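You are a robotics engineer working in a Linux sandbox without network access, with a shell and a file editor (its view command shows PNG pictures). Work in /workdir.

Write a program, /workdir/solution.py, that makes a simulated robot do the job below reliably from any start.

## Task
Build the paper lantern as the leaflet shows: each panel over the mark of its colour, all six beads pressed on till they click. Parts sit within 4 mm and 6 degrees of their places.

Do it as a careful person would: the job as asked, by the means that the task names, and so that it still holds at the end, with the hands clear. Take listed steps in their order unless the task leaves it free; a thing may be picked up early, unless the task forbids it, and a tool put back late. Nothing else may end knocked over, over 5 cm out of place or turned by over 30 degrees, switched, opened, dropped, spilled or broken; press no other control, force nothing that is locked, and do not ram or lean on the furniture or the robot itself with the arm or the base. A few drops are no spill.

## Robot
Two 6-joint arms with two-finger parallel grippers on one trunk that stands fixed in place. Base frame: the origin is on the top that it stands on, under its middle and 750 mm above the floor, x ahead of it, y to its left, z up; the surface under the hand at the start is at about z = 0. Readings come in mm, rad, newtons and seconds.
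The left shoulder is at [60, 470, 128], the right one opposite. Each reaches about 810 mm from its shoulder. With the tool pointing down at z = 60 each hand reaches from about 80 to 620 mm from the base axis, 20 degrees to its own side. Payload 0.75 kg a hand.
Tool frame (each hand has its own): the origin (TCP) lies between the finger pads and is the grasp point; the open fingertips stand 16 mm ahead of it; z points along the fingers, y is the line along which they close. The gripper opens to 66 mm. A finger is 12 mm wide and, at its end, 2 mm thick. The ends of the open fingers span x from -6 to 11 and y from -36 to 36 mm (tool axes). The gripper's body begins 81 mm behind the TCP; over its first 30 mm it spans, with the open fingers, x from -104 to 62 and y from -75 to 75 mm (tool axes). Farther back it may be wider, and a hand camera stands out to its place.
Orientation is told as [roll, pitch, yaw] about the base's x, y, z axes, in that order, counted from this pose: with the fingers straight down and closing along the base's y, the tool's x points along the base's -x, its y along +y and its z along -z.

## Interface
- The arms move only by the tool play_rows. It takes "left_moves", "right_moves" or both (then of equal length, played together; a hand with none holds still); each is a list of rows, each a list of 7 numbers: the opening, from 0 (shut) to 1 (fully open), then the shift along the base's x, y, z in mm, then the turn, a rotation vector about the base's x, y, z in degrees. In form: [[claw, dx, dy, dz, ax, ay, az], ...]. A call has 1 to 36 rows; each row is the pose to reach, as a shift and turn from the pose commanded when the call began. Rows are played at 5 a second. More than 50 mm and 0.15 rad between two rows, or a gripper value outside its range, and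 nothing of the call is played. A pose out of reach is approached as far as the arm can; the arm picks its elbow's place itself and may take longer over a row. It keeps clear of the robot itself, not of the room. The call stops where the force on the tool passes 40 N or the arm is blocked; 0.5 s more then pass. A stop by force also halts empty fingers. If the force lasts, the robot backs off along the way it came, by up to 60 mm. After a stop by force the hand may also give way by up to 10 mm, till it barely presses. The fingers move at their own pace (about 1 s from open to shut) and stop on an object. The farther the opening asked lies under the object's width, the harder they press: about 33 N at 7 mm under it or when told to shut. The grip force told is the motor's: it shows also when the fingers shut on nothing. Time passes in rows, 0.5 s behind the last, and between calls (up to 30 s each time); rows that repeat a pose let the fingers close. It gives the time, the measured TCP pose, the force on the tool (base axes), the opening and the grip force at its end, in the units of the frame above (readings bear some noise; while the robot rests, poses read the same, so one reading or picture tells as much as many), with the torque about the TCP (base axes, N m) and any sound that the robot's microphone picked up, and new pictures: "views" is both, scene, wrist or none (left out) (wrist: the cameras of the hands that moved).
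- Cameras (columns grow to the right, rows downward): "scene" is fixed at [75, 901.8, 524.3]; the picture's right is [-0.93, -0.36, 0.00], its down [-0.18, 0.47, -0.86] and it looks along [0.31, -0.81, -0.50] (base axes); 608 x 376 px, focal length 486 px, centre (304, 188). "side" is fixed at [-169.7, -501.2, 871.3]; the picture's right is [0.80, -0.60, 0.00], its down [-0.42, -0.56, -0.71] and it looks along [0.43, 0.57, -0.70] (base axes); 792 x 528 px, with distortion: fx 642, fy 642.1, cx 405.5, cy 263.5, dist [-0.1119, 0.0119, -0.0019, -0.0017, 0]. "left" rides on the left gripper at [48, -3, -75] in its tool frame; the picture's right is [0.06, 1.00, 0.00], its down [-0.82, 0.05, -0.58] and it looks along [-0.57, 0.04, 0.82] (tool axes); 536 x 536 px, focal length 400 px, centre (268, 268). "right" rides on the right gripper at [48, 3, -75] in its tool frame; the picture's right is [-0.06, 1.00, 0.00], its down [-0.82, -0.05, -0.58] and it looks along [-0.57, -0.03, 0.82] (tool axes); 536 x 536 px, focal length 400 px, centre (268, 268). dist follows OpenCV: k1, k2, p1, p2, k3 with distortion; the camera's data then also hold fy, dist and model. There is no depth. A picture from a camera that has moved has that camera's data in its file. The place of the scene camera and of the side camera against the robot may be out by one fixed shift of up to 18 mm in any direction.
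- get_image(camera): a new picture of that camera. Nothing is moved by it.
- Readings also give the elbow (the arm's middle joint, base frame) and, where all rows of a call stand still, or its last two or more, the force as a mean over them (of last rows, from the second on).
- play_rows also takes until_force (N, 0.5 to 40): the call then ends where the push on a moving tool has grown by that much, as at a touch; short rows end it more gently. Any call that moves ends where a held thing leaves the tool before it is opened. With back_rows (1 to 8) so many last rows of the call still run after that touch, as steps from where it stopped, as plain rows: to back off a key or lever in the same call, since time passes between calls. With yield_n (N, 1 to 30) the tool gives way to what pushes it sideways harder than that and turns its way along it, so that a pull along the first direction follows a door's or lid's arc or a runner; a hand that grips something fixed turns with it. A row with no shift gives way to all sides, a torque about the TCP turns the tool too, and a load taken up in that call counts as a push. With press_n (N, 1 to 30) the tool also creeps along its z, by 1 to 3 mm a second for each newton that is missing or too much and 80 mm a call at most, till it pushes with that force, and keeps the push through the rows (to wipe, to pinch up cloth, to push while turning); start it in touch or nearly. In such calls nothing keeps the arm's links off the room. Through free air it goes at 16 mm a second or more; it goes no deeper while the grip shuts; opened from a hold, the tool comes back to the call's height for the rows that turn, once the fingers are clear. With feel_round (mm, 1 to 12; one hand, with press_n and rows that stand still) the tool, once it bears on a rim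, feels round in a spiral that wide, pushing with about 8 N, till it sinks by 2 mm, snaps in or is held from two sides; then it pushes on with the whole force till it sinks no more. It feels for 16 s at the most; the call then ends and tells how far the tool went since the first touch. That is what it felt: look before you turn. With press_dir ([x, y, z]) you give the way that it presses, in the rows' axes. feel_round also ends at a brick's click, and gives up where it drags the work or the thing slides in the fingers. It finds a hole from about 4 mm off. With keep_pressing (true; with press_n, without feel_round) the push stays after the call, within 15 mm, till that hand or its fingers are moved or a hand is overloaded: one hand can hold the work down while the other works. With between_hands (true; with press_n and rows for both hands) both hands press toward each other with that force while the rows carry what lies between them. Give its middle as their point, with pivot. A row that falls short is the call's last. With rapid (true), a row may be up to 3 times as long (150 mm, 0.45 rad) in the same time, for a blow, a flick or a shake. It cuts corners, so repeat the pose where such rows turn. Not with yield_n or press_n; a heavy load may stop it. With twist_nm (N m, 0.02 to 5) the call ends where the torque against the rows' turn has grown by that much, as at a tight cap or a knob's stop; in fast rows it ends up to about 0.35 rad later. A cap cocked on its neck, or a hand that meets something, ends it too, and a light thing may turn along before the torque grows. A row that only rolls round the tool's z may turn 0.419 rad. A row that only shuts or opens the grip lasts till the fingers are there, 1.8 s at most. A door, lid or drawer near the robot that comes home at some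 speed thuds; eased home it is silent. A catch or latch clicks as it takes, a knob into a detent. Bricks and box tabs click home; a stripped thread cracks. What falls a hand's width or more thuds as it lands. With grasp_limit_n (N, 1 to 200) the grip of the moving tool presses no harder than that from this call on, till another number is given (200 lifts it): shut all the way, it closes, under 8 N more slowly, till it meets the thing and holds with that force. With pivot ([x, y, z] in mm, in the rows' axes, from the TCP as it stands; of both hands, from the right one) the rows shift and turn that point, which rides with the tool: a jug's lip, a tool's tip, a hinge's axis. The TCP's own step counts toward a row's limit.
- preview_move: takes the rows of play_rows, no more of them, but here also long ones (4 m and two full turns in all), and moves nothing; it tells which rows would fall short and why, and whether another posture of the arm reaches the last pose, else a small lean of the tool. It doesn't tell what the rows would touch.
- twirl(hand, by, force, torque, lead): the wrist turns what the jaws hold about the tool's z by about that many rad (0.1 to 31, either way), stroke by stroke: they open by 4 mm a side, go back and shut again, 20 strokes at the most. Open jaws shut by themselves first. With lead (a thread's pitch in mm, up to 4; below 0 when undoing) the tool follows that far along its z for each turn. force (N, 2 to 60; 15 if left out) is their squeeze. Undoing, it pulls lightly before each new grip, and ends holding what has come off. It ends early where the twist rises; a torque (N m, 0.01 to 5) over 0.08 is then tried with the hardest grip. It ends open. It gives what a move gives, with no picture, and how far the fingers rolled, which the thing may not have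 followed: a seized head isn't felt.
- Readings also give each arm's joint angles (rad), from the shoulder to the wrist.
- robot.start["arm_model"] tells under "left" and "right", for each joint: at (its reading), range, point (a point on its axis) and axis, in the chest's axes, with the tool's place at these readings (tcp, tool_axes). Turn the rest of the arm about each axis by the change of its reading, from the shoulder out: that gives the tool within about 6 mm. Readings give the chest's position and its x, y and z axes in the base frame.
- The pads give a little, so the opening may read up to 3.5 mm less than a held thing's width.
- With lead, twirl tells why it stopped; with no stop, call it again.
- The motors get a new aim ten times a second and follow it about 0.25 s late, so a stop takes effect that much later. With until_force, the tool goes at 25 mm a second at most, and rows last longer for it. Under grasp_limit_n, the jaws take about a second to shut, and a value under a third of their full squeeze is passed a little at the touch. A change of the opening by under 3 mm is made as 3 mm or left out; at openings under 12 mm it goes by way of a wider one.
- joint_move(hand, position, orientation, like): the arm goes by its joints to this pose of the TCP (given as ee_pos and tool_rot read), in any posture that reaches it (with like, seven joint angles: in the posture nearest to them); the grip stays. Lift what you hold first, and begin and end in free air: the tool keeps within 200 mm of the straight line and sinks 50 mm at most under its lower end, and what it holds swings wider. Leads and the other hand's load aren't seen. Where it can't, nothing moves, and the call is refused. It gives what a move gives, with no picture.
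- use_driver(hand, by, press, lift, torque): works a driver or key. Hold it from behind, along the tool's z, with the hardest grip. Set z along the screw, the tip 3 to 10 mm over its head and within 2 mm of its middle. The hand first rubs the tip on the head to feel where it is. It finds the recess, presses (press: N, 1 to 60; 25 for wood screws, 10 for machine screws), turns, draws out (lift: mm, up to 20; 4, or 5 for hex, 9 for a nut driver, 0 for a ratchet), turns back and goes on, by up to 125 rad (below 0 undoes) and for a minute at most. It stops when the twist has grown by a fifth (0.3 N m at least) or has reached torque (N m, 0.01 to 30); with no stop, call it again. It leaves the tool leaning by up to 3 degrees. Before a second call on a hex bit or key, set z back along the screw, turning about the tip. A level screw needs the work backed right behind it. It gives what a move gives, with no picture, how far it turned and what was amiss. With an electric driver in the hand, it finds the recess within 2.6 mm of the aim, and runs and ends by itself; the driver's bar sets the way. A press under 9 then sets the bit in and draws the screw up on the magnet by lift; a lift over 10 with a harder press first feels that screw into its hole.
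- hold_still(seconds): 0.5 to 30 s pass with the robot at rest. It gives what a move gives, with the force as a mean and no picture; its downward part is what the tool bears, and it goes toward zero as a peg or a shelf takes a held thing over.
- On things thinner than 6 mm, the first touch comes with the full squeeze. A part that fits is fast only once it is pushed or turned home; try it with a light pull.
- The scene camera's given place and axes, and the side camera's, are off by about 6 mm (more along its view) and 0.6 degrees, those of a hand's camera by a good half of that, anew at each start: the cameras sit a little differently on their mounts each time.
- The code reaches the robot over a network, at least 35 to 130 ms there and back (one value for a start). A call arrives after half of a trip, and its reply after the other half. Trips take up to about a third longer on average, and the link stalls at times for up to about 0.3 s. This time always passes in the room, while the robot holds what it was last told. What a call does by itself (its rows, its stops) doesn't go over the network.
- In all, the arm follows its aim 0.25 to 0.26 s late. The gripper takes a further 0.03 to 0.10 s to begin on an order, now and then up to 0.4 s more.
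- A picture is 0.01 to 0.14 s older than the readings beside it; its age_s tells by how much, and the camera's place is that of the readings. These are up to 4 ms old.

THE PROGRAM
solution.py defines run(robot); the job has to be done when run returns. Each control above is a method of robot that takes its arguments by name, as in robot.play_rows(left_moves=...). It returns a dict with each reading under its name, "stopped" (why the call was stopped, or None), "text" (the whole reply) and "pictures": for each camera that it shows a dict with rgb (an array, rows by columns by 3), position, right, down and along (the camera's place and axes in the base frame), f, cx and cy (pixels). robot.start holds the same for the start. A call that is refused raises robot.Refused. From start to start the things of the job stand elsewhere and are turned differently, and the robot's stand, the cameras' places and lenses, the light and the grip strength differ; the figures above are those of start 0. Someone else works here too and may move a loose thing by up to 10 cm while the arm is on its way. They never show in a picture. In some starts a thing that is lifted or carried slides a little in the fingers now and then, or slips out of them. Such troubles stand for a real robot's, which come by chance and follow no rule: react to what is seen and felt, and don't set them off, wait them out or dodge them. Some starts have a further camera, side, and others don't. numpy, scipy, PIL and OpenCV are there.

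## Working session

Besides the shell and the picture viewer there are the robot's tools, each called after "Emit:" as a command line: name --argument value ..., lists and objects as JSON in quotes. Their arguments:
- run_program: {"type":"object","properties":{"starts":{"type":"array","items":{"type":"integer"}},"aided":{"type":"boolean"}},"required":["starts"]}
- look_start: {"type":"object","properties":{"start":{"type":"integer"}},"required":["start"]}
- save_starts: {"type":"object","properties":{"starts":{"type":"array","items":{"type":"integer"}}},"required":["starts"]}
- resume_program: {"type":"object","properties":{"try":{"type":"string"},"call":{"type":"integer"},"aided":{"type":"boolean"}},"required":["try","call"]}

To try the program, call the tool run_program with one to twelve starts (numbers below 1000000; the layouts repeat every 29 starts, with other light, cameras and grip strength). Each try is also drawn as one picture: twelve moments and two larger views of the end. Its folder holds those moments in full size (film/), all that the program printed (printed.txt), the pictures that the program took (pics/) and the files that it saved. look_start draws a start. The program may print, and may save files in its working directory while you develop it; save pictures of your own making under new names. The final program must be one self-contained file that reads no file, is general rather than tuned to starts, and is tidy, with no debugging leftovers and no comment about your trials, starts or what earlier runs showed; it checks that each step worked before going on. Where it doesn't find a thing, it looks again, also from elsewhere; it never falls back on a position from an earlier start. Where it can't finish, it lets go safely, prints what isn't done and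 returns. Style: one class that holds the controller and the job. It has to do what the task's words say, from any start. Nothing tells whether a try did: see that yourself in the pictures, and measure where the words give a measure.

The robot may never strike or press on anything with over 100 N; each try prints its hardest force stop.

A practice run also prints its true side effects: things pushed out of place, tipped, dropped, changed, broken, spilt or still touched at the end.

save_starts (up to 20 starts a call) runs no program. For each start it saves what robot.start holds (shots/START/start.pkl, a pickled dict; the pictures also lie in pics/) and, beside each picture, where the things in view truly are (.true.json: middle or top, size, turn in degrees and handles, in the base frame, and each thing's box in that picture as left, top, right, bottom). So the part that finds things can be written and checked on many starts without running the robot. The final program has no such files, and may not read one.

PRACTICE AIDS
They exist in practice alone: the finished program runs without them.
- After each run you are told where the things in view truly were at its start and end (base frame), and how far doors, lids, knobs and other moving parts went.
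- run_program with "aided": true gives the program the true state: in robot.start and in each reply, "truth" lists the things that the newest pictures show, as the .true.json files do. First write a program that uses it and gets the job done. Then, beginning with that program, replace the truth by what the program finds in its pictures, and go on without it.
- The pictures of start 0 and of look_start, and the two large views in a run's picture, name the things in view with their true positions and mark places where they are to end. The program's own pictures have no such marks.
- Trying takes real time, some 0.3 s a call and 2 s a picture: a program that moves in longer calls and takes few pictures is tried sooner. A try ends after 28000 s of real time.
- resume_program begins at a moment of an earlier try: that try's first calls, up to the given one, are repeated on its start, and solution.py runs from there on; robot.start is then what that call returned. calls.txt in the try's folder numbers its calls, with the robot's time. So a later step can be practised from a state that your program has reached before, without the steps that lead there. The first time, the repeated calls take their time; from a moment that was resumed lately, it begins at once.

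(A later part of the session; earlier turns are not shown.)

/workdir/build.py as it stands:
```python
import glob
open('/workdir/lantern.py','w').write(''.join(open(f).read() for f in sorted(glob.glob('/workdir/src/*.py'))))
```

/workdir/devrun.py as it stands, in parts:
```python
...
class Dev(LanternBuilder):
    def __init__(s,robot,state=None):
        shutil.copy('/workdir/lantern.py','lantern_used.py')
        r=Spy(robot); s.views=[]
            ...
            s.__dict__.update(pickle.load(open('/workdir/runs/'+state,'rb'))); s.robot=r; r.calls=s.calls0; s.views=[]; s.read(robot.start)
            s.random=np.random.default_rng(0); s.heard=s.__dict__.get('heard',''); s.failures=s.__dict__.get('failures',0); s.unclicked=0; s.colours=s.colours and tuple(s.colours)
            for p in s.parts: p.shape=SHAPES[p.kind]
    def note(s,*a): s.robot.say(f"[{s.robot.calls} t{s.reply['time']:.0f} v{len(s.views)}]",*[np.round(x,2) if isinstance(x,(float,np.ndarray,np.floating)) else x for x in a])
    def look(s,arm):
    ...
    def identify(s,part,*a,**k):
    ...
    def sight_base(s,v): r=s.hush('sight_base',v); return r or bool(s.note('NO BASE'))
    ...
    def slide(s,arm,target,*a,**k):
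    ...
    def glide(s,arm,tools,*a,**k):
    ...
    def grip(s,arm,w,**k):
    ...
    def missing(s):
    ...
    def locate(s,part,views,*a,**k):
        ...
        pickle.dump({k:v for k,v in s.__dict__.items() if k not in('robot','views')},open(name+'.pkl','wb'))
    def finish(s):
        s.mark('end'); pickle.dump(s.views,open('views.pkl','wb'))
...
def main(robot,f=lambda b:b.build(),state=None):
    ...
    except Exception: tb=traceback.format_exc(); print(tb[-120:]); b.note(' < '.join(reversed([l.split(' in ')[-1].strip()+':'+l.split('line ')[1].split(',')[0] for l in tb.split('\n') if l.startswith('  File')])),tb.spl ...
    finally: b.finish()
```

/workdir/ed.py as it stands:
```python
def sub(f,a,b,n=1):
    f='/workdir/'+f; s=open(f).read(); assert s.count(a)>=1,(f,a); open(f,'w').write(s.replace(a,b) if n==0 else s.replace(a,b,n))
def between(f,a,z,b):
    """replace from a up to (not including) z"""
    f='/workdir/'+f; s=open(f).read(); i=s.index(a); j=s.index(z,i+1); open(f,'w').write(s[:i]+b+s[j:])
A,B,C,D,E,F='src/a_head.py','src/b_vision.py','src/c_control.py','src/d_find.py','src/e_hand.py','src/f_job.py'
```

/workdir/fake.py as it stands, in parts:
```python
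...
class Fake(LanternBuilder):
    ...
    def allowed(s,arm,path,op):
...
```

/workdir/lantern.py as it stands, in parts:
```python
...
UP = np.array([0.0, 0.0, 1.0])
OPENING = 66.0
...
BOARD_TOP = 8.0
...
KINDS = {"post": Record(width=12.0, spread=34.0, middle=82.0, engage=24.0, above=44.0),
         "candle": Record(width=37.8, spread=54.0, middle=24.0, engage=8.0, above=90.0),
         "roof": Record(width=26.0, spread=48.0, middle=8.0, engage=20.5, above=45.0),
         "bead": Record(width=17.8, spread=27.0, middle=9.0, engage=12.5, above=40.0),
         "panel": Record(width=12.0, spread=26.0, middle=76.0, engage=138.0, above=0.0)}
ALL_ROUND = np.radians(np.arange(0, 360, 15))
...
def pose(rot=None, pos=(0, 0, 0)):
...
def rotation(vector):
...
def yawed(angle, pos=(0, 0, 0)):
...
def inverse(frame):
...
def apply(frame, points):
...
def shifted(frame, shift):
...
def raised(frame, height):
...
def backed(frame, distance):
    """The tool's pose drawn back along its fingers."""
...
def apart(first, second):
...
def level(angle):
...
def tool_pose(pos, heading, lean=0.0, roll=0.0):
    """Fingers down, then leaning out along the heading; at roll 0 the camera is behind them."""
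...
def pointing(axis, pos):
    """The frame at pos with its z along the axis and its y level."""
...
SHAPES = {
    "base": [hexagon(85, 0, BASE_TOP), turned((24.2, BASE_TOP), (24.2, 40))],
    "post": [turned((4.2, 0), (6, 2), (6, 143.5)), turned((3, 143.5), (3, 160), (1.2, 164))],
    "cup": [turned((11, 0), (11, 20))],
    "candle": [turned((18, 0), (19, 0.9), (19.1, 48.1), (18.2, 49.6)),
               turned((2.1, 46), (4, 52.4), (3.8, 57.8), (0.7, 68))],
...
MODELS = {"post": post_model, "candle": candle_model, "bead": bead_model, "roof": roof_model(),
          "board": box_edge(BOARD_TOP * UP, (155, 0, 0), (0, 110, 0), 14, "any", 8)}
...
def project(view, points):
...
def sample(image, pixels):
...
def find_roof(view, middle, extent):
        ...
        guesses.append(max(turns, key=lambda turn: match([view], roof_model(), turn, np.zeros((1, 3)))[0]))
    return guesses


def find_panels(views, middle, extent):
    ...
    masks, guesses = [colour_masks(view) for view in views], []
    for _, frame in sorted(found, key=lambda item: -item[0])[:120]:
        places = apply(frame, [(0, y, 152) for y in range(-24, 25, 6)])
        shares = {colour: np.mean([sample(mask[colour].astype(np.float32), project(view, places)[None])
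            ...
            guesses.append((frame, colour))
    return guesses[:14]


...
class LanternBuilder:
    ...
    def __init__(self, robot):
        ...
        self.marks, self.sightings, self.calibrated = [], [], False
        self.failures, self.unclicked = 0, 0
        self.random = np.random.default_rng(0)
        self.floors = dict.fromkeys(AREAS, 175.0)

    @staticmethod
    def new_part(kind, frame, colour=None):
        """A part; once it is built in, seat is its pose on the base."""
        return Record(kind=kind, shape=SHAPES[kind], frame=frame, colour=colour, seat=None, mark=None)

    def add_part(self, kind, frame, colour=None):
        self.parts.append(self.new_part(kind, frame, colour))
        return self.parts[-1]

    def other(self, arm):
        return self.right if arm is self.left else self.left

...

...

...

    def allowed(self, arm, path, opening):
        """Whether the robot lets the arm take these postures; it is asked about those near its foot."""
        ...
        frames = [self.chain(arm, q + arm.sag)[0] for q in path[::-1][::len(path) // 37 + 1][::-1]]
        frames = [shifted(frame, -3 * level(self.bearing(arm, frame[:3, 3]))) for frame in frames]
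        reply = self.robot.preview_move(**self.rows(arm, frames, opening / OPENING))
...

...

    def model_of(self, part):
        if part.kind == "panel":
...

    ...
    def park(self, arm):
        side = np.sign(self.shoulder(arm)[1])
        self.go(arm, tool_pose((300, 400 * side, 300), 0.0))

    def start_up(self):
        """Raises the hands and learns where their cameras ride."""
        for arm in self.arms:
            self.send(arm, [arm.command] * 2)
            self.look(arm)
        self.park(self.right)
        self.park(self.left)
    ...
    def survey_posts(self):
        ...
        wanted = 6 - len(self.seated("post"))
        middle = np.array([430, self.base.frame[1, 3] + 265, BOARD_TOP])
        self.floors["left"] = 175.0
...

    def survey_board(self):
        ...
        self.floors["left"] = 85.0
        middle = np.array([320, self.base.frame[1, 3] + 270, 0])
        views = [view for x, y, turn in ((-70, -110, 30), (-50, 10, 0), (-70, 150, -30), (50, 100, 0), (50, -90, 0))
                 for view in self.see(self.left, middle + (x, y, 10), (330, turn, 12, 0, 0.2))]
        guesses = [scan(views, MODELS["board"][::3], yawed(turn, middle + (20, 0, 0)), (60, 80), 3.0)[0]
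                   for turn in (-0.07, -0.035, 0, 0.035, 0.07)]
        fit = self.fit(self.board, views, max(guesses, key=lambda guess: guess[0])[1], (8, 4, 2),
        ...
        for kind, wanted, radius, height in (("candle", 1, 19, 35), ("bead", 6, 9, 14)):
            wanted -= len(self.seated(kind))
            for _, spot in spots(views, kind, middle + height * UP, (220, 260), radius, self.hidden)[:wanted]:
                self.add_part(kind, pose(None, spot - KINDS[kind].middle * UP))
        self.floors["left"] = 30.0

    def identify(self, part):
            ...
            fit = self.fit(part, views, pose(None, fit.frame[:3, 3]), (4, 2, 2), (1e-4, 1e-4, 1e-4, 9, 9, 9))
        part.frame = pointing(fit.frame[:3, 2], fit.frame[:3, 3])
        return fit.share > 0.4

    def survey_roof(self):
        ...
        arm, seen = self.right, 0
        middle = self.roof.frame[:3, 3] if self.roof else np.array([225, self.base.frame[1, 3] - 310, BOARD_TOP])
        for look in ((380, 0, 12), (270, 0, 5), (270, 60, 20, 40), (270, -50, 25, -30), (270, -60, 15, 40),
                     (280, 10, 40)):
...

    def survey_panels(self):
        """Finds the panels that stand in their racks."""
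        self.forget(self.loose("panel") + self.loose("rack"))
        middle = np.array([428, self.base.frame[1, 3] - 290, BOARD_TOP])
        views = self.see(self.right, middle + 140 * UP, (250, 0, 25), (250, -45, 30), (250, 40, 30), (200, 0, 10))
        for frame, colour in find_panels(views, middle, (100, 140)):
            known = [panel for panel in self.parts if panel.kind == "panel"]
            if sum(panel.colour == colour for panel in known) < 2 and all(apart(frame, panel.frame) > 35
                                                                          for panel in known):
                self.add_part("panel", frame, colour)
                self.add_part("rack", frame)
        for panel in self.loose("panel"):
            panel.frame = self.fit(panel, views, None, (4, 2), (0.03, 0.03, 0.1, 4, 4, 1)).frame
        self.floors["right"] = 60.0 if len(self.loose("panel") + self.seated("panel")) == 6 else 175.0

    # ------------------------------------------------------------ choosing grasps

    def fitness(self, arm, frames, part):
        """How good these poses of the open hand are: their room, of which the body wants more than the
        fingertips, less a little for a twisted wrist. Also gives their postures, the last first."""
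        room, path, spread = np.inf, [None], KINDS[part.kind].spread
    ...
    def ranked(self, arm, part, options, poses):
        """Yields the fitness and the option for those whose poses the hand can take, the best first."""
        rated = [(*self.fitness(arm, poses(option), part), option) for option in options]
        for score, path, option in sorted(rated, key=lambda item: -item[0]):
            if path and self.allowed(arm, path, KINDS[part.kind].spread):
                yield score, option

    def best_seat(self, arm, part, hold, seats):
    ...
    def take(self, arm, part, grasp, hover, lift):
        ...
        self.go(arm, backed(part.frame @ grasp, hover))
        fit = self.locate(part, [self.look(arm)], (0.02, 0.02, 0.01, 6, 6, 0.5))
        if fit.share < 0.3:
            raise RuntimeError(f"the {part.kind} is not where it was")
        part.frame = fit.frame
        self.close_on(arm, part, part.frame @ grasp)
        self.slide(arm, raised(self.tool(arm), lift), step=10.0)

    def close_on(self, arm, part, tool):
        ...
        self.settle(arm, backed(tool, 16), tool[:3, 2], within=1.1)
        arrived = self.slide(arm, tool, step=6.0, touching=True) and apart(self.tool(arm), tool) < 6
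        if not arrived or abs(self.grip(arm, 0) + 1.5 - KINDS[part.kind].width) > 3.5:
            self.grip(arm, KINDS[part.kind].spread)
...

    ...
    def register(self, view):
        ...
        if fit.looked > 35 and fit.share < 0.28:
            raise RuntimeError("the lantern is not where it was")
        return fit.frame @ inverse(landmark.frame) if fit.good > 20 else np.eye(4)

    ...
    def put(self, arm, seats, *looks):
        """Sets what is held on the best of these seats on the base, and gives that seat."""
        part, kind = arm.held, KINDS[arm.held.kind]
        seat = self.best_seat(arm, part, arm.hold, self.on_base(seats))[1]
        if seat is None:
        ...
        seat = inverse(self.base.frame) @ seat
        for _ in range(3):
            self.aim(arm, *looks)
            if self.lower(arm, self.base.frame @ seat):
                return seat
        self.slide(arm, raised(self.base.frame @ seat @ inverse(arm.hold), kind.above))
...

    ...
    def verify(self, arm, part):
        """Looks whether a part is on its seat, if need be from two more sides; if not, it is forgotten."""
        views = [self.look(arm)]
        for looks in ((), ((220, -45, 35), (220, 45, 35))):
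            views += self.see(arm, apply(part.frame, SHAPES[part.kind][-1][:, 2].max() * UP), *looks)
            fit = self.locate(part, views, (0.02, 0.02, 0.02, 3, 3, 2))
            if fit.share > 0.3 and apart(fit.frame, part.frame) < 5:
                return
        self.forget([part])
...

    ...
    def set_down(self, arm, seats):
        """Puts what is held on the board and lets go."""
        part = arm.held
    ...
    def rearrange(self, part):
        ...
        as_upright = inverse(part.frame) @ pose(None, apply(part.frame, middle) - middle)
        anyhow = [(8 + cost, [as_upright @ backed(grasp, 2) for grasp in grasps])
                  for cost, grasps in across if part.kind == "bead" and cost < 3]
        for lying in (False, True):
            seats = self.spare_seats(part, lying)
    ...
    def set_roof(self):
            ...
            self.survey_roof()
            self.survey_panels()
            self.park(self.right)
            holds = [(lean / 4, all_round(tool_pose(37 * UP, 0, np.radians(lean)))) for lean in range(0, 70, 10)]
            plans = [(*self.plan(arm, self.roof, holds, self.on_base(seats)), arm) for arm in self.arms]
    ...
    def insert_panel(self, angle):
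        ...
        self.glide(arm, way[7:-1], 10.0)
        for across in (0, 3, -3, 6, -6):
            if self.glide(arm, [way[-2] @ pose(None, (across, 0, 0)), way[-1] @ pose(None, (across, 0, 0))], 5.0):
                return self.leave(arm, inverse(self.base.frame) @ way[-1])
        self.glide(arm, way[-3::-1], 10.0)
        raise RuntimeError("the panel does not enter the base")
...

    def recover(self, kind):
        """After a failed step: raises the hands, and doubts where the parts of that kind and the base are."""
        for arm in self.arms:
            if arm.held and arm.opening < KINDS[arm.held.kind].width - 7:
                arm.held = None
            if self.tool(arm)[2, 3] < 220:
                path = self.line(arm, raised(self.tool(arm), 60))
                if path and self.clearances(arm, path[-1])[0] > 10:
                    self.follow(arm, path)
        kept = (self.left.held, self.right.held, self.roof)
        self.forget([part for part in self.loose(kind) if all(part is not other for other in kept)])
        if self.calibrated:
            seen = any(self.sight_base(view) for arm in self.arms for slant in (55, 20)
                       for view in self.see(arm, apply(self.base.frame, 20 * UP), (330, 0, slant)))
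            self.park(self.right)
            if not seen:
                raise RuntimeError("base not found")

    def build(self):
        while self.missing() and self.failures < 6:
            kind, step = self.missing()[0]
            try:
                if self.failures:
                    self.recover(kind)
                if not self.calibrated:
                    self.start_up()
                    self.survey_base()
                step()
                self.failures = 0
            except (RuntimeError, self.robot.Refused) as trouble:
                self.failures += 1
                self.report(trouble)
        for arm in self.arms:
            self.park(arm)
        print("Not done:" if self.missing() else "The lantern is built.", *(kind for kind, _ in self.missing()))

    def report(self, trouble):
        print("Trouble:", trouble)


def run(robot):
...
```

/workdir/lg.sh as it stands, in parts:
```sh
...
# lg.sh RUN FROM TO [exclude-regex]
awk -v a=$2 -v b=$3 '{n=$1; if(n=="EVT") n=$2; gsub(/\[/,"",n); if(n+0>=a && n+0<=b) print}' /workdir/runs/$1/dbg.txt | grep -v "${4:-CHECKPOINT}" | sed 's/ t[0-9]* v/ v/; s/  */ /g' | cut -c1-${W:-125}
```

```bash
cd /workdir; cp -r src src_v3; cat > e30.py <<'E'
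from ed import *
# --- control
sub(C,'''        self.failures, self.unclicked = 0, 0
''','''        self.failures, self.unclicked, self.doubted, self.decoys = 0, 0, False, []
''')
sub(C,'''        """A part; once it is built in, seat is its pose on the base."""
        return Record(kind=kind, shape=SHAPES[kind], frame=frame, colour=colour, seat=None, mark=None)''',
'''        """A part; origin is where it was taken from and, once it is built in, seat is its pose on the base."""
        return Record(kind=kind, shape=SHAPES[kind], frame=frame, colour=colour, origin=frame, seat=None, mark=None)''')
sub(C,'''    def allowed(self, arm, path, opening):''','''    def allowed(self, arm, path, opening, margin=3):''')
sub(C,'''shifted(frame, -3 * level(self.bearing(arm, frame[:3, 3])))''','''shifted(frame, -margin * level(self.bearing(arm, frame[:3, 3])))''')
sub(C,'''    def model_of(self, part):''','''    @staticmethod
    def is_shown(part, views, fit):
        """Whether a fit has found the part: by its edges and, for a bead or the candle, by its colour."""
        if part.kind not in ("bead", "candle"):
            return fit.share > 0.3
        kind = KINDS[part.kind]
        disc = apply(fit.frame, kind.middle * UP) + [kind.width / 4 * level(turn) for turn in ALL_ROUND]
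        colour = np.mean([sample(likeness(view, part.kind), project(view, disc)[None]) for view in views])
        return fit.share + min(colour, 0.45) > 0.68

    def model_of(self, part):''')
# --- find
sub(D,'''        self.go(arm, tool_pose((300, 400 * side, 300), 0.0))
''','''        self.go(arm, tool_pose((300, 400 * side, 300), 0.0))
        if not arm.held and arm.claw < 1:
            self.grip(arm, OPENING)

    def beside_base(self, x, y):
        """Where a search begins: at x, and y to the left of the base; elsewhere after failures."""
        return (x, self.base.frame[1, 3] + y, 0) + 70 * (self.failures > 1) * level(2.4 * self.failures)
''')
sub(D,'''        middle = np.array([430, self.base.frame[1, 3] + 265, BOARD_TOP])''','''        middle = self.beside_base(430, 265) + BOARD_TOP * UP''')
sub(D,'''        middle = np.array([320, self.base.frame[1, 3] + 270, 0])
''','''        middle = self.beside_base(320, 270)
''')
sub(D,'''        guesses = [scan(views, MODELS["board"][::3], yawed(turn, middle + (20, 0, 0)), (60, 80), 3.0)[0]
''','''        about = self.board.frame[:3, 3] if self.board else middle + (20, 0, 0)
        guesses = [scan(views, MODELS["board"][::3], yawed(turn, about), (60, 80), 3.0)[0]
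''')
between(D,'''            wanted -= len(self.seated(kind))
''','''        self.floors["left"] = 30.0''','''            found = spots(views, kind, middle + height * UP, (220, 260), radius, self.hidden)
            decoys = np.array(self.decoys + [cup.frame[:3, 3] for cup in self.loose("cup")])[:, :2]
            found.sort(key=lambda spot: 0.3 * (cdist([spot[1][:2]], decoys) < 18).sum() - spot[0])
            for _, spot in found[:wanted - len(self.seated(kind))]:
                self.add_part(kind, pose(None, spot - KINDS[kind].middle * UP))
''')
sub(D,'''        part.frame = pointing(fit.frame[:3, 2], fit.frame[:3, 3])
        return fit.share > 0.4''','''        if not self.is_shown(part, views, fit):
            self.decoys.append(part.frame[:3, 3])
            return False
        part.frame = pointing(fit.frame[:3, 2], fit.frame[:3, 3])
        return True''')
sub(D,'''        middle = self.roof.frame[:3, 3] if self.roof else np.array([225, self.base.frame[1, 3] - 310, BOARD_TOP])
''','''        known = self.roof and self.failures < 2
        middle = self.roof.frame[:3, 3] if known else self.beside_base(225, -310) + BOARD_TOP * UP
''')
s=open('/workdir/'+D).read(); i=s.index('    def survey_panels(self):')
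s=s[:i]+'''    def survey_panels(self):
        """Finds the panels that stand in their racks; if some are missing, it looks from further places."""
        self.forget(self.loose("panel") + self.loose("rack"))
        self.floors["right"] = 175.0
        self.park(self.right)
        for shift in ((0, 0, 0), (-40, 60, 0), (-40, -60, 0)):
            middle = self.beside_base(428, -290) + shift + BOARD_TOP * UP
            views = self.see(self.right, middle + 140 * UP, (250, 0, 25), (250, -45, 30), (250, 40, 30), (200, 0, 10))
            for frame, colour in find_panels(views, middle, (100, 140)):
                known = self.loose("panel") + self.seated("panel")
                if sum(panel.colour == colour for panel in known) < 2 and all(apart(frame, panel.frame) > 35
                                                                              for panel in known):
                    panel = self.add_part("panel", frame, colour)
                    panel.frame = self.fit(panel, views, None, (4, 2), (0.03, 0.03, 0.1, 4, 4, 1)).frame
                    self.add_part("rack", frame)
            if len(self.loose("panel") + self.seated("panel")) == 6:
                break
        self.park(self.right)
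        self.floors["right"] = 60.0
'''
open('/workdir/'+D,'w').write(s)
sub(B,'''    for _, frame in sorted(found, key=lambda item: -item[0])[:120]:
''','''    for _, frame in sorted((item for item in found if item[0] > 0.76), key=lambda item: -item[0]):
''')
sub(B,'''    return guesses[:14]''','''    return guesses''')
# --- hand
sub(E,'''        rated = [(*self.fitness(arm, poses(option), part), option) for option in options]
        for score, path, option in sorted(rated, key=lambda item: -item[0]):
            if path and self.allowed(arm, path, KINDS[part.kind].spread):
                yield score, option
''','''        rated = sorted(((*self.fitness(arm, poses(option), part), option) for option in options),
                       key=lambda item: -item[0])
        for margin, cost in ((8, 0), (3, 8)):
            for score, path, option in rated:
                if path and self.allowed(arm, path, KINDS[part.kind].spread, margin):
                    yield score - cost, option
''')
sub(E,'''        fit = self.locate(part, [self.look(arm)], (0.02, 0.02, 0.01, 6, 6, 0.5))
        if fit.share < 0.3:
            raise RuntimeError(f"the {part.kind} is not where it was")
        part.frame = fit.frame
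''','''        views = [self.look(arm)]
        fit = self.locate(part, views, (0.02, 0.02, 0.01, 6, 6, 0.5))
        if not self.is_shown(part, views, fit):
            raise RuntimeError(f"the {part.kind} is not where it was")
        part.frame = part.origin = fit.frame
''')
sub(E,'''        arrived = self.slide(arm, tool, step=6.0, touching=True) and apart(self.tool(arm), tool) < 6
''','''        self.slide(arm, tool, step=3.0, touching=True)
        arrived = not self.reply["stopped"] and apart(self.tool(arm), tool) < 5
''')
sub(E,'''            raise RuntimeError("the lantern is not where it was")''','''            self.doubted = True
            raise RuntimeError("the lantern is not where it was")''')
sub(E,'''        """Sets what is held on the best of these seats on the base, and gives that seat."""''','''        """Sets what is held on the best of these seats on the base, and gives that seat.

        Where it catches, it is tried a little to each side."""''')
sub(E,'''        for _ in range(3):
            self.aim(arm, *looks)
            if self.lower(arm, self.base.frame @ seat):
''','''        for attempt in range(6):
            self.aim(arm, *looks)
            if self.lower(arm, shifted(self.base.frame @ seat, 1.2 * (attempt > 0) * level(0.8 * np.pi * attempt))):
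''')
sub(E,'''        anyhow = [(8 + cost, [as_upright @ backed(grasp, 2) for grasp in grasps])
                  for cost, grasps in across if part.kind == "bead" and cost < 3]
''','''        anyhow = [(4 * back + cost, [as_upright @ backed(grasp, back) for grasp in grasps])
                  for cost, grasps in across for back in (2, 4) if part.kind == "bead" and cost < 3]
''')
sub(E,'''        """Puts what is held on the board and lets go."""''','''        """Puts what is held down in one of these poses and lets go."""''')
# --- job
sub(F,'''            self.survey_panels()
            self.park(self.right)
''','''            self.survey_panels()
''')
between(F,'''        for across in (0, 3, -3, 6, -6):''','''        self.glide(arm, way[-3::-1], 10.0)''','''        pivot = way[-1] @ pose(None, 137 * UP)
        for along, across in ((0, 0), (2, 0), (-2, 0), (0, 2.5), (0, -2.5), (4, 0), (-4, 0), (2, 2.5), (-2, -2.5)):
            swing = pivot @ pose(rotation((along / 128, -across / 128, 0))) @ inverse(pivot)
            if self.glide(arm, [swing @ way[-2], swing @ way[-1]], 5.0):
                return self.leave(arm, inverse(self.base.frame) @ way[-1])
            self.glide(arm, [swing @ way[-2]], 5.0)
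''')
s=open('/workdir/'+F).read(); i=s.index('    def recover(self, kind):')
s=s[:i]+'''    def recover(self, kind):
        """After a failed step: raises the hands, and doubts where the parts of that kind and the base are."""
        for arm in self.arms:
            if arm.held and arm.opening < KINDS[arm.held.kind].width - 7:
                arm.held = None
            if self.tool(arm)[2, 3] < 220:
                path = self.line(arm, raised(self.tool(arm), 60))
                if path and self.clearances(arm, path[-1])[0] > 10:
                    self.follow(arm, path)
        if not self.left.held and not self.right.held:
            self.forget([part for part in self.loose(kind) if part is not self.roof])
        if self.calibrated and (self.doubted or self.failures == 3):
            free = [arm for arm in self.arms if not arm.held]
            seen = any(self.sight_base(view) for arm in free for slant in (55, 20)
                       for view in self.see(arm, apply(self.base.frame, 20 * UP), (330, 0, slant)))
            self.doubted = False
            for arm in free:
                self.park(arm)

    def finish(self):
        """Sets down what a hand still holds, clears the hands and tells what is not done."""
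        for arm in self.arms:
            try:
                if arm.held:
                    spare = self.spare_seats(arm.held, False) if self.board else []
                    self.set_down(arm, [arm.held.origin] + spare)
                self.park(arm)
            except (RuntimeError, self.robot.Refused) as trouble:
                self.report(trouble)
        undone = [f"the {kind}s" if kind in ("post", "bead", "panel") else f"the {kind}" for kind, _ in self.missing()]
        undone += [f"{self.unclicked} of the beads did not click"] * (self.unclicked > 0)
        print("Not done: " + ", ".join(undone) if undone else "The lantern is built.")

    def build(self):
        while self.missing() and self.failures < 8:
            kind, step = self.missing()[0]
            try:
                if self.failures:
                    self.recover(kind)
                if not self.calibrated:
                    self.start_up()
                    self.survey_base()
                step()
                self.failures = 0
            except (RuntimeError, self.robot.Refused) as trouble:
                self.failures += 1
                self.report(trouble)
        self.finish()

    def report(self, trouble):
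        print("Trouble:", trouble)
'''
s=s.replace('''            seen = any(self.sight_base(view) for arm in free for slant in (55, 20)
                       for view in self.see(arm, apply(self.base.frame, 20 * UP), (330, 0, slant)))
''','''            for arm, slant in itertools.product(free, (55, 20)):
                if any(map(self.sight_base, self.see(arm, apply(self.base.frame, 20 * UP), (330, 0, slant)))):
                    break
''')
open('/workdir/'+F,'w').write(s)
E
python3 e30.py && python3 build.py && sed -i 's/def finish(s):/def dump(s):/; s/finally: b.finish()/finally: b.dump()/; s/s.unclicked=0;/s.unclicked=0; s.doubted=False; s.decoys=s.__dict__.get("decoys",[]);/; s/for p in s.parts: p.shape=SHAPES\[p.kind\]/for p in s.parts: p.shape=SHAPES[p.kind]; p.origin=getattr(p,"origin",p.frame)/' devrun.py; cat t8.py; grep -n "def \|class " fake.py
```

```text
"""whole-job dry run on a true layout"""
from fake import *
import json,glob
def things(n):
    T={}
    for f in glob.glob(f'/workdir/shots/{n}/pics/*.true.json'):
        for t in json.load(open(f))['things']: T[t['name'],tuple(t['centre'])]=t
    return list(T.values())
class Dry(Fake):
    def T(s,name): return [t for t in s.things if name in t['name']]
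    def fr(s,t,h,extra=0):
        F=yawed(np.radians(t['yaw']+extra))@pose(rotation((0,np.radians(t.get('tilt',0)),0))); return shifted(F,np.array(t['centre'])-h*F[:3,2])
    def sight_base(s,v):
        if not s.base: s.base=s.add_part('base',s.fr(s.T('base')[0],20)); s.colours=('red','yellow','green')*2
        return True
    def sight_roof(s,v,m):
        s.roof=s.roof or s.add_part('roof',s.fr(s.T('roof')[0],22)); return True
    def survey_posts(s):
        for t in s.T('post'): s.add_part('post',s.fr(t,82)); s.add_part('cup',s.fr(t,82))
        s.floors['left']=85.
    def survey_board(s):
        assert not s.board,'second survey'
        c=np.mean([t['centre'] for t in s.T('post')],0); s.board=s.add_part('board',pose(None,(c[0]-100,c[1],0))); s.floors['left']=30.
        s.add_part('candle',s.fr(s.T('candle')[0],34))
        for t in s.T('bead'): s.add_part('bead',s.fr(t,9.5))
        if BEADS: s.forget(s.loose('bead')[1:])
        r=np.random.default_rng(s.n)
        while len(s.loose('bead'))<6:
            p=np.array([r.uniform(190,400),c[1]+r.uniform(-100,100),8]); tilt=r.choice([0,0,0,86,125,154])
            if min(distance(q.shape,q.frame,p[None]+9*UP)[0] for q in s.parts if q is not s.board)>16: s.add_part('bead',s.fr(dict(yaw=r.uniform(0,360),tilt=tilt,centre=p+9.5*UP),9.5))
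    def survey_panels(s):
        if not s.loose('panel'):
            for t in s.T('panel'): t['tilt']=0; F=s.fr(t,76,90); s.add_part('panel',F,t['name'].split()[0]); s.add_part('rack',F)
        s.floors['right']=60.
    def start_up(s):
        for a,l in zip(s.arms,LENS): a.lens=l
        super().start_up()
BEADS=0
LENS=[a.lens for a in state('025_start0').arms]
if __name__=="__main__":
  pass
for n in map(int,sys.argv[1:]) if __name__=="__main__" else []:
    st=pickle.load(open(f'/workdir/shots/{n}/start.pkl','rb')); b=Dry(Record(start=st,Refused=KeyboardInterrupt)); b.things=things(n); b.n=n
    c=time.process_time(); print('== layout',n,len(b.T('post')),len(b.T('panel')))
    try: b.build()
    except Exception: print(traceback.format_exc()[-600:])
    print('rows/5',b.t//5,'cpu %.0f'%(time.process_time()-c),flush=True)
5:class Fake(LanternBuilder):
7:    def note(s,*a): print('  ',*a)
8:    def send(s,arm,cmds,**k):
12:    def width(s,arm):
15:    def settle(s,arm,target,*a,**k):
19:    def look(s,arm): return {'cam':s.camera(arm),'arm':arm,'q':arm.q,'f':400}
20:    def fit(s,part,views,frame=None,*a,**k): return Record(frame=part.frame if frame is None else frame,share=.8,good=200,looked=200)
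21:    def push(s,*a): s.heard='snap'
22:    def let_bead_go(s,arm): pass
23:    def allowed(s,arm,path,op):
29:    def identify(s,part):
33:    def report(s,t): print('TROUBLE',t,' < '.join(reversed([l.split(' in ')[-1].strip() for l in traceback.format_exc().split('\n') if l.startswith('  File')])))
34:    def sight_base(s,v): return True
35:    def take(s,arm,p,g,*a):
39:    def rearrange(s,p): t=tilt_of(p.frame); c=time.process_time(); super().rearrange(p); print('rearranged',p.kind,round(t),'->',round(tilt_of(p.frame)),'cpu %.0f'%(time.process_time()-c))
40:def fake(run,name='end'):
45:def _go(s,arm,target):
```

```bash
cd /workdir; sed -i 's/def allowed(s,arm,path,op):/def is_shown(s,*a): return True\n    def allowed(s,arm,path,op,m=3):/' fake.py; timeout 500 python3 t8.py 8 2>&1 | tail -8; cp solution.py wrapper.py; cat wrapper.py; cp lantern.py solution.py; python3 -m pyflakes solution.py 2>/dev/null | head
```

```text
== layout 8 6 6
rearranged bead 86 -> 90 cpu 12
rearranged bead 90 -> 0 cpu 4
rearranged bead 124 -> 90 cpu 9
rearranged bead 90 -> 0 cpu 2
The lantern is built.
rows/5 1138 cpu 75
import sys; sys.path.insert(0,'/workdir')
from devrun import *
def run(robot): main(robot)
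```

Emit:
run_program --starts '[103]'

```text
start 103: the program ran to its end; ended at 1599 s after 1062 calls; force stops 0; side effects: none; picture: runs/035_start103/film.png
truly, at the start (base frame, mm): lantern base middle [279.0, 170.0, 20.0], turned -97.0 degrees; bamboo post middle [458.0, 486.0, 90.0], turned -92.0 degrees; bamboo post middle [456.0, 411.0, 90.0], turned -92.0 degrees; bamboo post middle [454.0, 336.0, 90.0], turned -92.0 degrees; bamboo post middle [398.0, 488.0, 90.0], turned -92.0 degrees; bamboo post middle [396.0, 413.0, 90.0], turned -92.0 degrees; bamboo post middle [394.0, 338.0, 90.0], turned -92.0 degrees; battery candle middle [256.0, 463.0, 42.0], turned 17.0 degrees; lantern roof middle [252.0, -74.0, 30.0], turned 100.0 degrees; red lantern panel middle [483.0, -39.0, 84.0], turned -90.0 degrees; yellow lantern panel middle [437.0, -39.0, 84.0], turned -90.0 degrees; green lantern panel middle [391.0, -39.0, 84.0], turned -90.0 degrees; red lantern panel middle [437.0, -129.0, 84.0], turned -90.0 degrees; yellow lantern panel middle [391.0, -129.0, 84.0], turned -90.0 degrees; green lantern panel middle [483.0, -129.0, 84.0], turned -90.0 degrees; gold bead middle [262.0, 382.0, 18.0], turned -116.0 degrees
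truly, at the end (base frame, mm): lantern base middle [288.0, 161.0, 20.0], turned -97.0 degrees; bamboo post middle [223.0, 211.0, 90.0], turned -147.0 degrees; bamboo post middle [212.0, 130.0, 90.0], turned -148.0 degrees; bamboo post middle [277.0, 80.0, 90.0], turned -147.0 degrees; bamboo post middle [298.0, 243.0, 90.0], turned -128.0 degrees; bamboo post middle [364.0, 193.0, 90.0], turned -111.0 degrees; bamboo post middle [353.0, 112.0, 90.0], turned -128.0 degrees; battery candle middle [288.0, 162.0, 66.0], turned -33.0 degrees; lantern roof middle [288.0, 161.0, 174.0], turned 142.0 degrees; red lantern panel middle [218.0, 170.0, 100.0], turned -98.0 degrees; yellow lantern panel middle [438.0, -39.0, 84.0], turned -90.0 degrees; green lantern panel middle [392.0, -39.0, 84.0], turned -90.0 degrees; red lantern panel middle [358.0, 152.0, 100.0], turned -98.0 degrees; yellow lantern panel middle [391.0, -129.0, 84.0], turned -90.0 degrees; green lantern panel middle [483.0, -129.0, 84.0], turned -90.0 degrees; gold bead middle [277.0, 80.0, 170.0], turned -164.0 degrees
Trouble: stopped on the way (None)
Trouble: stopped on the way (None)
Trouble: stopped on the way (None)
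Trouble: stopped on the way (None)
Trouble: stopped on the way (None)
Trouble: stopped on the way (None)
Trouble: stopped on the way (None)
Trouble: stopped on the way (None)
Trouble: stopped on the way (None)
Trouble: stopped on the way (None)
Trouble: stopped on the way (None)
Trouble: stopped on the way (None)
Trouble: stopped on the way (None)
Trouble: stopped on the way (None)
Trouble: stopped on the way (None)
Trouble: stopped on the way (None)
Trouble: stopped on the way (None)
Trouble: stopped on the way (None)
Trouble: stopped on the way (None)
Trouble: the lantern is not where it was
Trouble: the panel is not on its seat
Trouble: no panel found
Trouble: no panel found
Trouble: no panel found
Trouble: no panel found
Trouble: no panel found
Trouble: no panel found
Not done: the panels
```

```bash
cd /workdir; ls runs/035_start103 | head; wc -l runs/035_start103/calls.txt; sed -n '1,3p;500,503p' runs/035_start103/calls.txt | cut -c1-250; cat runs/035_start103/printed.txt | head -3
```

```text
calls.txt
film
film.png
pics
printed.txt
solution.py
1062 runs/035_start103/calls.txt
1 1.0 s play_rows
2 1.1 s get_image
3 2.1 s play_rows
500 733.8 s play_rows
501 733.9 s get_image
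502 741.0 s play_rows
503 741.1 s get_image
Trouble: stopped on the way (None)
Trouble: stopped on the way (None)
Trouble: stopped on the way (None)
```

View /workdir/runs/035_start103/film.png

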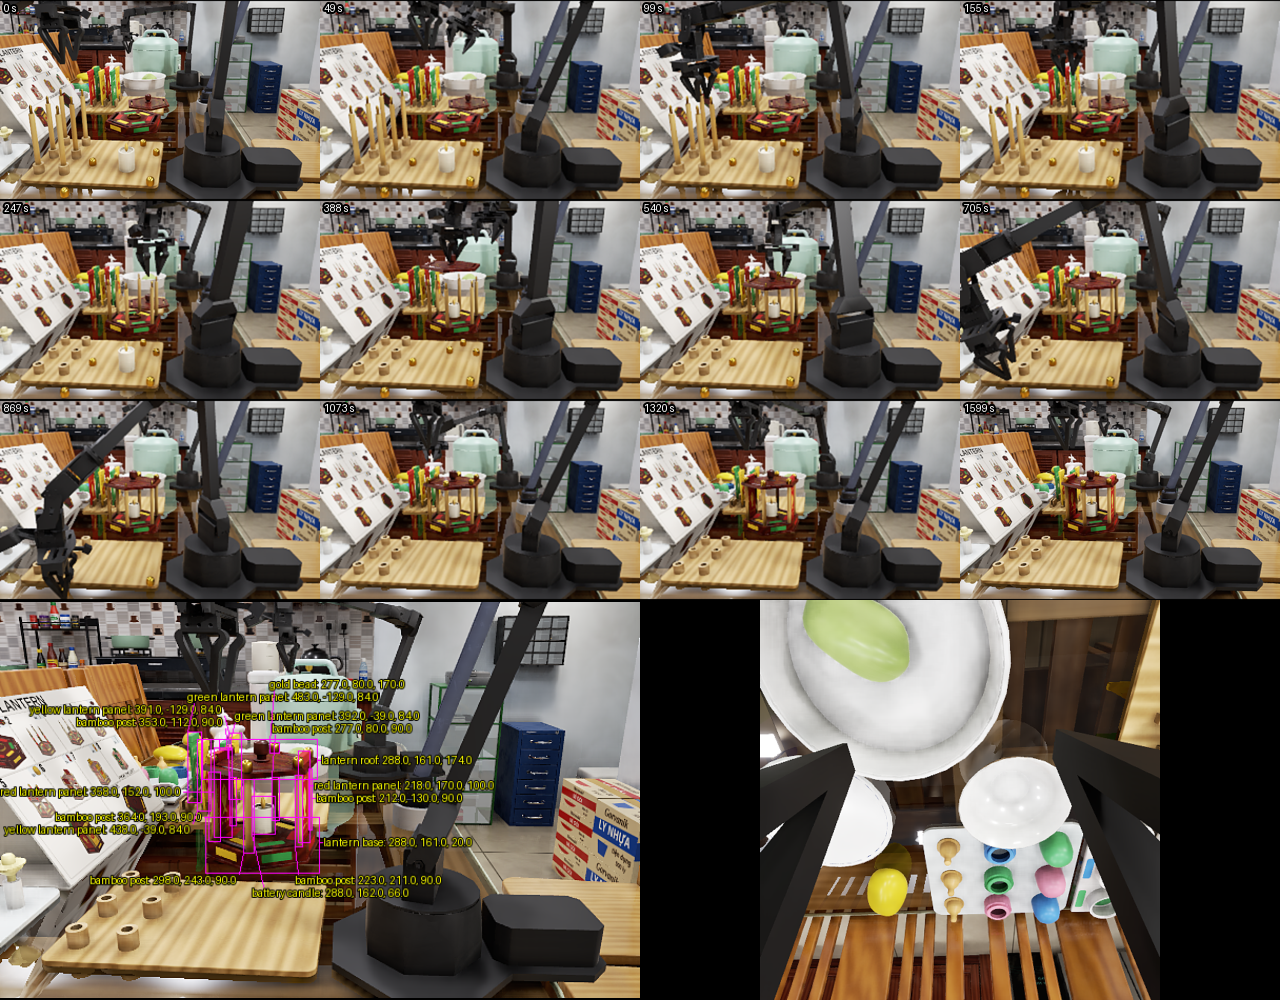

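```bash
cd /workdir; cp wrapper.py solution.py
```

```text
(no output)
```

Emit:
run_program --starts '[103]' --aided true

```text
start 103: the program ran to its end; ended at 1244 s after 768 calls; force stops 0; side effects: none; picture: runs/036_start103/film.png
truly, at the start (base frame, mm): lantern base middle [279.0, 170.0, 20.0], turned -97.0 degrees; bamboo post middle [458.0, 486.0, 90.0], turned -92.0 degrees; bamboo post middle [456.0, 411.0, 90.0], turned -92.0 degrees; bamboo post middle [454.0, 336.0, 90.0], turned -92.0 degrees; bamboo post middle [398.0, 488.0, 90.0], turned -92.0 degrees; bamboo post middle [396.0, 413.0, 90.0], turned -92.0 degrees; bamboo post middle [394.0, 338.0, 90.0], turned -92.0 degrees; battery candle middle [256.0, 463.0, 42.0], turned 17.0 degrees; lantern roof middle [252.0, -74.0, 30.0], turned 100.0 degrees; red lantern panel middle [483.0, -39.0, 84.0], turned -90.0 degrees; yellow lantern panel middle [437.0, -39.0, 84.0], turned -90.0 degrees; green lantern panel middle [391.0, -39.0, 84.0], turned -90.0 degrees; red lantern panel middle [437.0, -129.0, 84.0], turned -90.0 degrees; yellow lantern panel middle [391.0, -129.0, 84.0], turned -90.0 degrees; green lantern panel middle [483.0, -129.0, 84.0], turned -90.0 degrees; gold bead middle [262.0, 382.0, 18.0], turned -116.0 degrees
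truly, at the end (base frame, mm): lantern base middle [280.0, 171.0, 20.0], turned -98.0 degrees; bamboo post middle [215.0, 221.0, 90.0], turned -148.0 degrees; bamboo post middle [204.0, 141.0, 90.0], turned -147.0 degrees; bamboo post middle [269.0, 90.0, 90.0], turned -147.0 degrees; bamboo post middle [291.0, 253.0, 90.0], turned -128.0 degrees; bamboo post middle [356.0, 202.0, 90.0], turned -108.0 degrees; bamboo post middle [345.0, 121.0, 90.0], turned -128.0 degrees; battery candle middle [280.0, 171.0, 66.0], turned -28.0 degrees; lantern roof middle [280.0, 171.0, 174.0], turned 142.0 degrees; red lantern panel middle [209.0, 182.0, 100.0], turned -98.0 degrees; yellow lantern panel middle [324.0, 228.0, 100.0], turned -38.0 degrees; green lantern panel middle [308.0, 105.0, 100.0], turned 22.0 degrees; red lantern panel middle [350.0, 162.0, 100.0], turned -98.0 degrees; yellow lantern panel middle [236.0, 115.0, 100.0], turned -38.0 degrees; green lantern panel middle [254.0, 237.0, 100.0], turned 22.0 degrees; gold bead middle [268.0, 91.0, 170.0], turned -157.0 degrees
The lantern is built.
```

```bash
cd /workdir; python3 - <<'E'
A=[l.split() for l in open('runs/035_start103/calls.txt')]; B=[l.split() for l in open('runs/036_start103/calls.txt')]
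c=lambda L:''.join({'play_rows':'r','get_image':'i','preview_move':'p'}.get(l[3],'?') for l in L)
a,b=c(A),c(B)
for k in range(0,1100,100): print(k,A[min(k,len(A)-1)][1],a[k:k+100]); print(k,B[min(k,len(B)-1)][1],b[k:k+100]); print()
E
grep CHECKPOINT runs/036_start103/dbg.txt | tr '\n' ' ' | sed 's/CHECKPOINT//g'; cat runs/036_start103/dbg.txt | grep EVT | grep -v snap | cut -c1-200 | head
```

```text
0 1.0 ririrrririririririririrriririrririririrrrrrrirrrrrrrririrrrrrrrirrrrrrrririrrrrrrirrrrrrrririrrrrrrr
0 1.0 ririrrririririririririrriririrririririrrrrrrirrrrrrrrrrririrrrrrrirrrrrririrrrrrrirrrrrririrrrrrirrr

100 175.1 irrrrrririrrrrrirrrrrrririrrrrrrrirrrrrrrriririririripripriprippppppprirrrrrprrirrrrrrrrrrirrriririr
100 175.0 rririrrrrrrirrrrrririrrrrrirrrrrririririririripriprippppppprirrrrrrprrirrrrrrrrirrririririririrririr

200 333.1 iririrririririrrirrrrrririirrrrrrrrrrirriripripriprippprirrrrrrprirrrrrrrrrrrrrrriririripripripprirr
200 339.6 irirrirrrrrrririirrrrrrirriripripriprippprirrrrrprirrrrrrrrrriririripripripprirrrrrrrrirrrrrrrrrriri

300 505.2 rrrrirrrrrrrrrrrrrrrriririprrpriririririprippppripripppppppppppppppppppppppppppppppppppppppprirrrrrp
300 505.5 riprippppripripppppppppppppppppppppppppppppppppppppppppppprirrrrrprirrrrrrrrrrrrrrrrrrririririririri

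400 591.6 rirrrrrrrrrrrrrriririrrriririririrrriririririprrpriprrrriririririprrprpriririririrrpripririririririr
400 596.5 rrrrrrirrrrrrrrrrrrrririripripriprippppppppppppppppppppppppppppppppppppppppppppppppprirrrrrprirrrrrr

500 733.9 irirrrrrrrrirrrrrrrrrrrrrrrrrriririprrpriririririprrprpriprrrriririririririririrrrrrrrrrirrrrrrrrrrr
500 683.8 rrrrrrrriririririririrrrrrrirrrrrrrrrrriririrrrirrrrrrrirrrrrrrrrrrrriirrrrrrrrrrrrrrirrrirrrrrrrrir

600 894.4 iririprrpriririririprrpriririririprrpriprrrriririririprrprpriririririprrpripriririripripppppppripppp
600 879.6 rrrrrrrriirrrrrrrrrirrrirrrrrrrirrrrrrrrriirrrrrrrrirrrirrrrrrrirrrrrrrrrriirrrrrrrrrirrrirrrrrrrrri

700 1009.9 pppripppppppppppppppppppppppppppppppppppppppppppppppppppppppppppppppppppppprirrrrrprrirrrrrrrrrrrrri
700 1097.2 rrrrrrrriirrrrrrrrrrrrrrirrrirrrrrrrrrrrrirrrrrrrrriirrrrrrrrrrirrrr

800 1061.3 ririrrrirrrrrrrirrrrrrrrrrrriirrrrrrrrrrrrirrrirrrrrrrirrrrrrrrrrriirirrrrriirrrrrrrrriririrrrririri
800 1244.1 

900 1265.3 riririririririririrpriprrrrririririririririririririrrrririririririririririririrrrriririririririririr
900 1244.1 

1000 1469.4 iririrrrririririririririririririrrrririririririririririririrrr
1000 1244.1 

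[0 t0 v0]  s00 [57 t97 v19]  s01 [73 t124 v22]  s02 [89 t151 v25]  s03 [103 t177 v28]  s04 [119 t206 v31]  s05 [134 t234 v34]  s06 [180 t301 v45]  s07 [229 t398 v62]  s08 [266 t449 v70]  s09 [302 t506 v78]  s10 [392 t573 v86]  s11 [426 t635 v94]  s12 [513 t698 v102]  s13 [544 t754 v110]  s14 [586 t838 v115]  s15 [620 t918 v120]  s16 [652 t989 v125]  s17 [686 t1064 v130]  s18 [725 t1146 v135]  s19 [764 t1233 v140]  s20 [768 t1244 v140]  end EVT 259 442.8 None ["left hand out of reach, approached as far as the arm can: row 1 (row 1: the arm can't take that pose from this posture; short by 0.0 mm and 0.052 rad)"]
EVT 759 1225.8 None ['heard: pop']
```

```bash
cd /workdir; sed -n '320,334p' runs/035_start103/calls.txt | tr '\n' ';'; cat > solution.py <<'E'
def run(robot):
    print(robot.start["text"])
E
```

```text
320 537.5 s play_rows;321 538.9 s play_rows;322 538.9 s get_image;323 540.4 s play_rows;324 540.4 s get_image;325 542.3 s play_rows;326 542.3 s get_image;327 542.7 s preview_move;328 546.9 s play_rows;329 548.9 s play_rows;330 549.0 s preview_move;331 551.0 s play_rows;332 551.1 s get_image;333 552.9 s play_rows;334 553.0 s get_image;
```

Emit:
resume_program --try "035_start103" --call 328

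```text
start 103: the program ran to its end; ended at 547 s after 0 calls; force stops 0; side effects: none; picture: runs/037_start103/film.png
truly, at the start (base frame, mm): lantern base middle [279.0, 170.0, 20.0], turned -97.0 degrees; bamboo post middle [458.0, 486.0, 90.0], turned -92.0 degrees; bamboo post middle [456.0, 411.0, 90.0], turned -92.0 degrees; bamboo post middle [454.0, 336.0, 90.0], turned -92.0 degrees; bamboo post middle [398.0, 488.0, 90.0], turned -92.0 degrees; bamboo post middle [396.0, 413.0, 90.0], turned -92.0 degrees; bamboo post middle [394.0, 338.0, 90.0], turned -92.0 degrees; battery candle middle [256.0, 463.0, 42.0], turned 17.0 degrees; lantern roof middle [252.0, -74.0, 30.0], turned 100.0 degrees; red lantern panel middle [483.0, -39.0, 84.0], turned -90.0 degrees; yellow lantern panel middle [437.0, -39.0, 84.0], turned -90.0 degrees; green lantern panel middle [391.0, -39.0, 84.0], turned -90.0 degrees; red lantern panel middle [437.0, -129.0, 84.0], turned -90.0 degrees; yellow lantern panel middle [391.0, -129.0, 84.0], turned -90.0 degrees; green lantern panel middle [483.0, -129.0, 84.0], turned -90.0 degrees; gold bead middle [262.0, 382.0, 18.0], turned -116.0 degrees
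truly, at the end (base frame, mm): lantern base middle [279.0, 170.0, 20.0], turned -97.0 degrees; bamboo post middle [213.0, 219.0, 90.0], turned -145.0 degrees; bamboo post middle [204.0, 138.0, 90.0], turned -144.0 degrees; bamboo post middle [270.0, 89.0, 90.0], turned -145.0 degrees; bamboo post middle [289.0, 252.0, 90.0], turned -127.0 degrees; bamboo post middle [354.0, 203.0, 90.0], turned -113.0 degrees; bamboo post middle [345.0, 121.0, 90.0], turned -128.0 degrees; battery candle middle [278.0, 171.0, 66.0], turned -33.0 degrees; lantern roof middle [279.0, 171.0, 174.0], turned 143.0 degrees; red lantern panel middle [484.0, -39.0, 84.0], turned -90.0 degrees; yellow lantern panel middle [438.0, -39.0, 84.0], turned -90.0 degrees; green lantern panel middle [392.0, -39.0, 84.0], turned -90.0 degrees; red lantern panel middle [437.0, -129.0, 84.0], turned -90.0 degrees; yellow lantern panel middle [391.0, -129.0, 84.0], turned -90.0 degrees; green lantern panel middle [483.0, -129.0, 84.0], turned -90.0 degrees; gold bead middle [271.0, 89.0, 170.0], turned -161.0 degrees
time: 546.9
left_ee_pos: [214.4, 377.2, 86.3]
left_tool_rot: [-0.014, 0.242, -0.537]
left_ft_force: [1.3, 0.0, 3.6]
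left_mean force: [0.63, 0.19, 2.31]
left_torque: [0.05, 0.09, 0.03]
left_opening: 30.5
left_grasp_force: 0.0
left_joint angles: [0.527, -0.295, 0.0, 2.4, 0.014, 1.281, -0.014]
left_elbow: [34.0, 485.2, 431.9]
right_ee_pos: [295.9, -403.0, 305.8]
right_tool_rot: [-0.008, -0.002, -0.025]
right_ft_force: [-0.3, 0.8, 0.9]
right_mean force: [0.26, 0.02, 0.1]
right_torque: [0.03, -0.05, 0.01]
right_opening: 66.1
right_grasp_force: 0.1
right_joint angles: [0.284, -0.344, 0.0, 1.662, -0.01, 1.826, 0.305]
right_elbow: [17.1, -482.9, 430.8]
left joints allow a turn about the tool's z of: [2.967, -2.967]
chest position: [0.1, 0.1, 128.0]
chest axes: [[1.0, 0.0, 0.0], [0.0, 1.0, 0.0], [0.0, 0.0, 1.0]]
```

```bash
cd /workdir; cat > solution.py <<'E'
import sys; sys.path.insert(0,'/workdir')
from devrun import *
def job(b):
    for a in b.arms: a.command=a.q+a.sag; a.claw=a.opening/66
    b.note('limits',b.left.limits.round(2).tolist())
    b.recover('bead'); b.survey_board()
    for p in b.loose('bead'):
        try: b.identify(p)
        except RuntimeError as e: b.report(e); b.slide(b.left,raised(b.tool(b.left),60))
def run(robot): main(robot,job,'036_start103/s10.pkl')
E
```

```text
(no output)
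```

Emit:
resume_program --try "035_start103" --call 328

```text
start 103: the program ran to its end; ended at 603 s after 47 calls; force stops 0; side effects: none; picture: runs/038_start103/film.png
truly, at the start (base frame, mm): lantern base middle [279.0, 170.0, 20.0], turned -97.0 degrees; bamboo post middle [458.0, 486.0, 90.0], turned -92.0 degrees; bamboo post middle [456.0, 411.0, 90.0], turned -92.0 degrees; bamboo post middle [454.0, 336.0, 90.0], turned -92.0 degrees; bamboo post middle [398.0, 488.0, 90.0], turned -92.0 degrees; bamboo post middle [396.0, 413.0, 90.0], turned -92.0 degrees; bamboo post middle [394.0, 338.0, 90.0], turned -92.0 degrees; battery candle middle [256.0, 463.0, 42.0], turned 17.0 degrees; lantern roof middle [252.0, -74.0, 30.0], turned 100.0 degrees; red lantern panel middle [483.0, -39.0, 84.0], turned -90.0 degrees; yellow lantern panel middle [437.0, -39.0, 84.0], turned -90.0 degrees; green lantern panel middle [391.0, -39.0, 84.0], turned -90.0 degrees; red lantern panel middle [437.0, -129.0, 84.0], turned -90.0 degrees; yellow lantern panel middle [391.0, -129.0, 84.0], turned -90.0 degrees; green lantern panel middle [483.0, -129.0, 84.0], turned -90.0 degrees; gold bead middle [262.0, 382.0, 18.0], turned -116.0 degrees
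truly, at the end (base frame, mm): lantern base middle [279.0, 170.0, 20.0], turned -97.0 degrees; bamboo post middle [213.0, 219.0, 90.0], turned -145.0 degrees; bamboo post middle [204.0, 138.0, 90.0], turned -144.0 degrees; bamboo post middle [270.0, 89.0, 90.0], turned -145.0 degrees; bamboo post middle [289.0, 252.0, 90.0], turned -127.0 degrees; bamboo post middle [354.0, 203.0, 90.0], turned -113.0 degrees; bamboo post middle [345.0, 121.0, 90.0], turned -128.0 degrees; battery candle middle [278.0, 171.0, 66.0], turned -33.0 degrees; lantern roof middle [279.0, 171.0, 174.0], turned 143.0 degrees; red lantern panel middle [484.0, -39.0, 84.0], turned -90.0 degrees; yellow lantern panel middle [438.0, -39.0, 84.0], turned -90.0 degrees; green lantern panel middle [392.0, -39.0, 84.0], turned -90.0 degrees; red lantern panel middle [437.0, -129.0, 84.0], turned -90.0 degrees; yellow lantern panel middle [391.0, -129.0, 84.0], turned -90.0 degrees; green lantern panel middle [483.0, -129.0, 84.0], turned -90.0 degrees; gold bead middle [271.0, 89.0, 170.0], turned -161.0 degrees
Trouble 348 stopped on the way (None)
```

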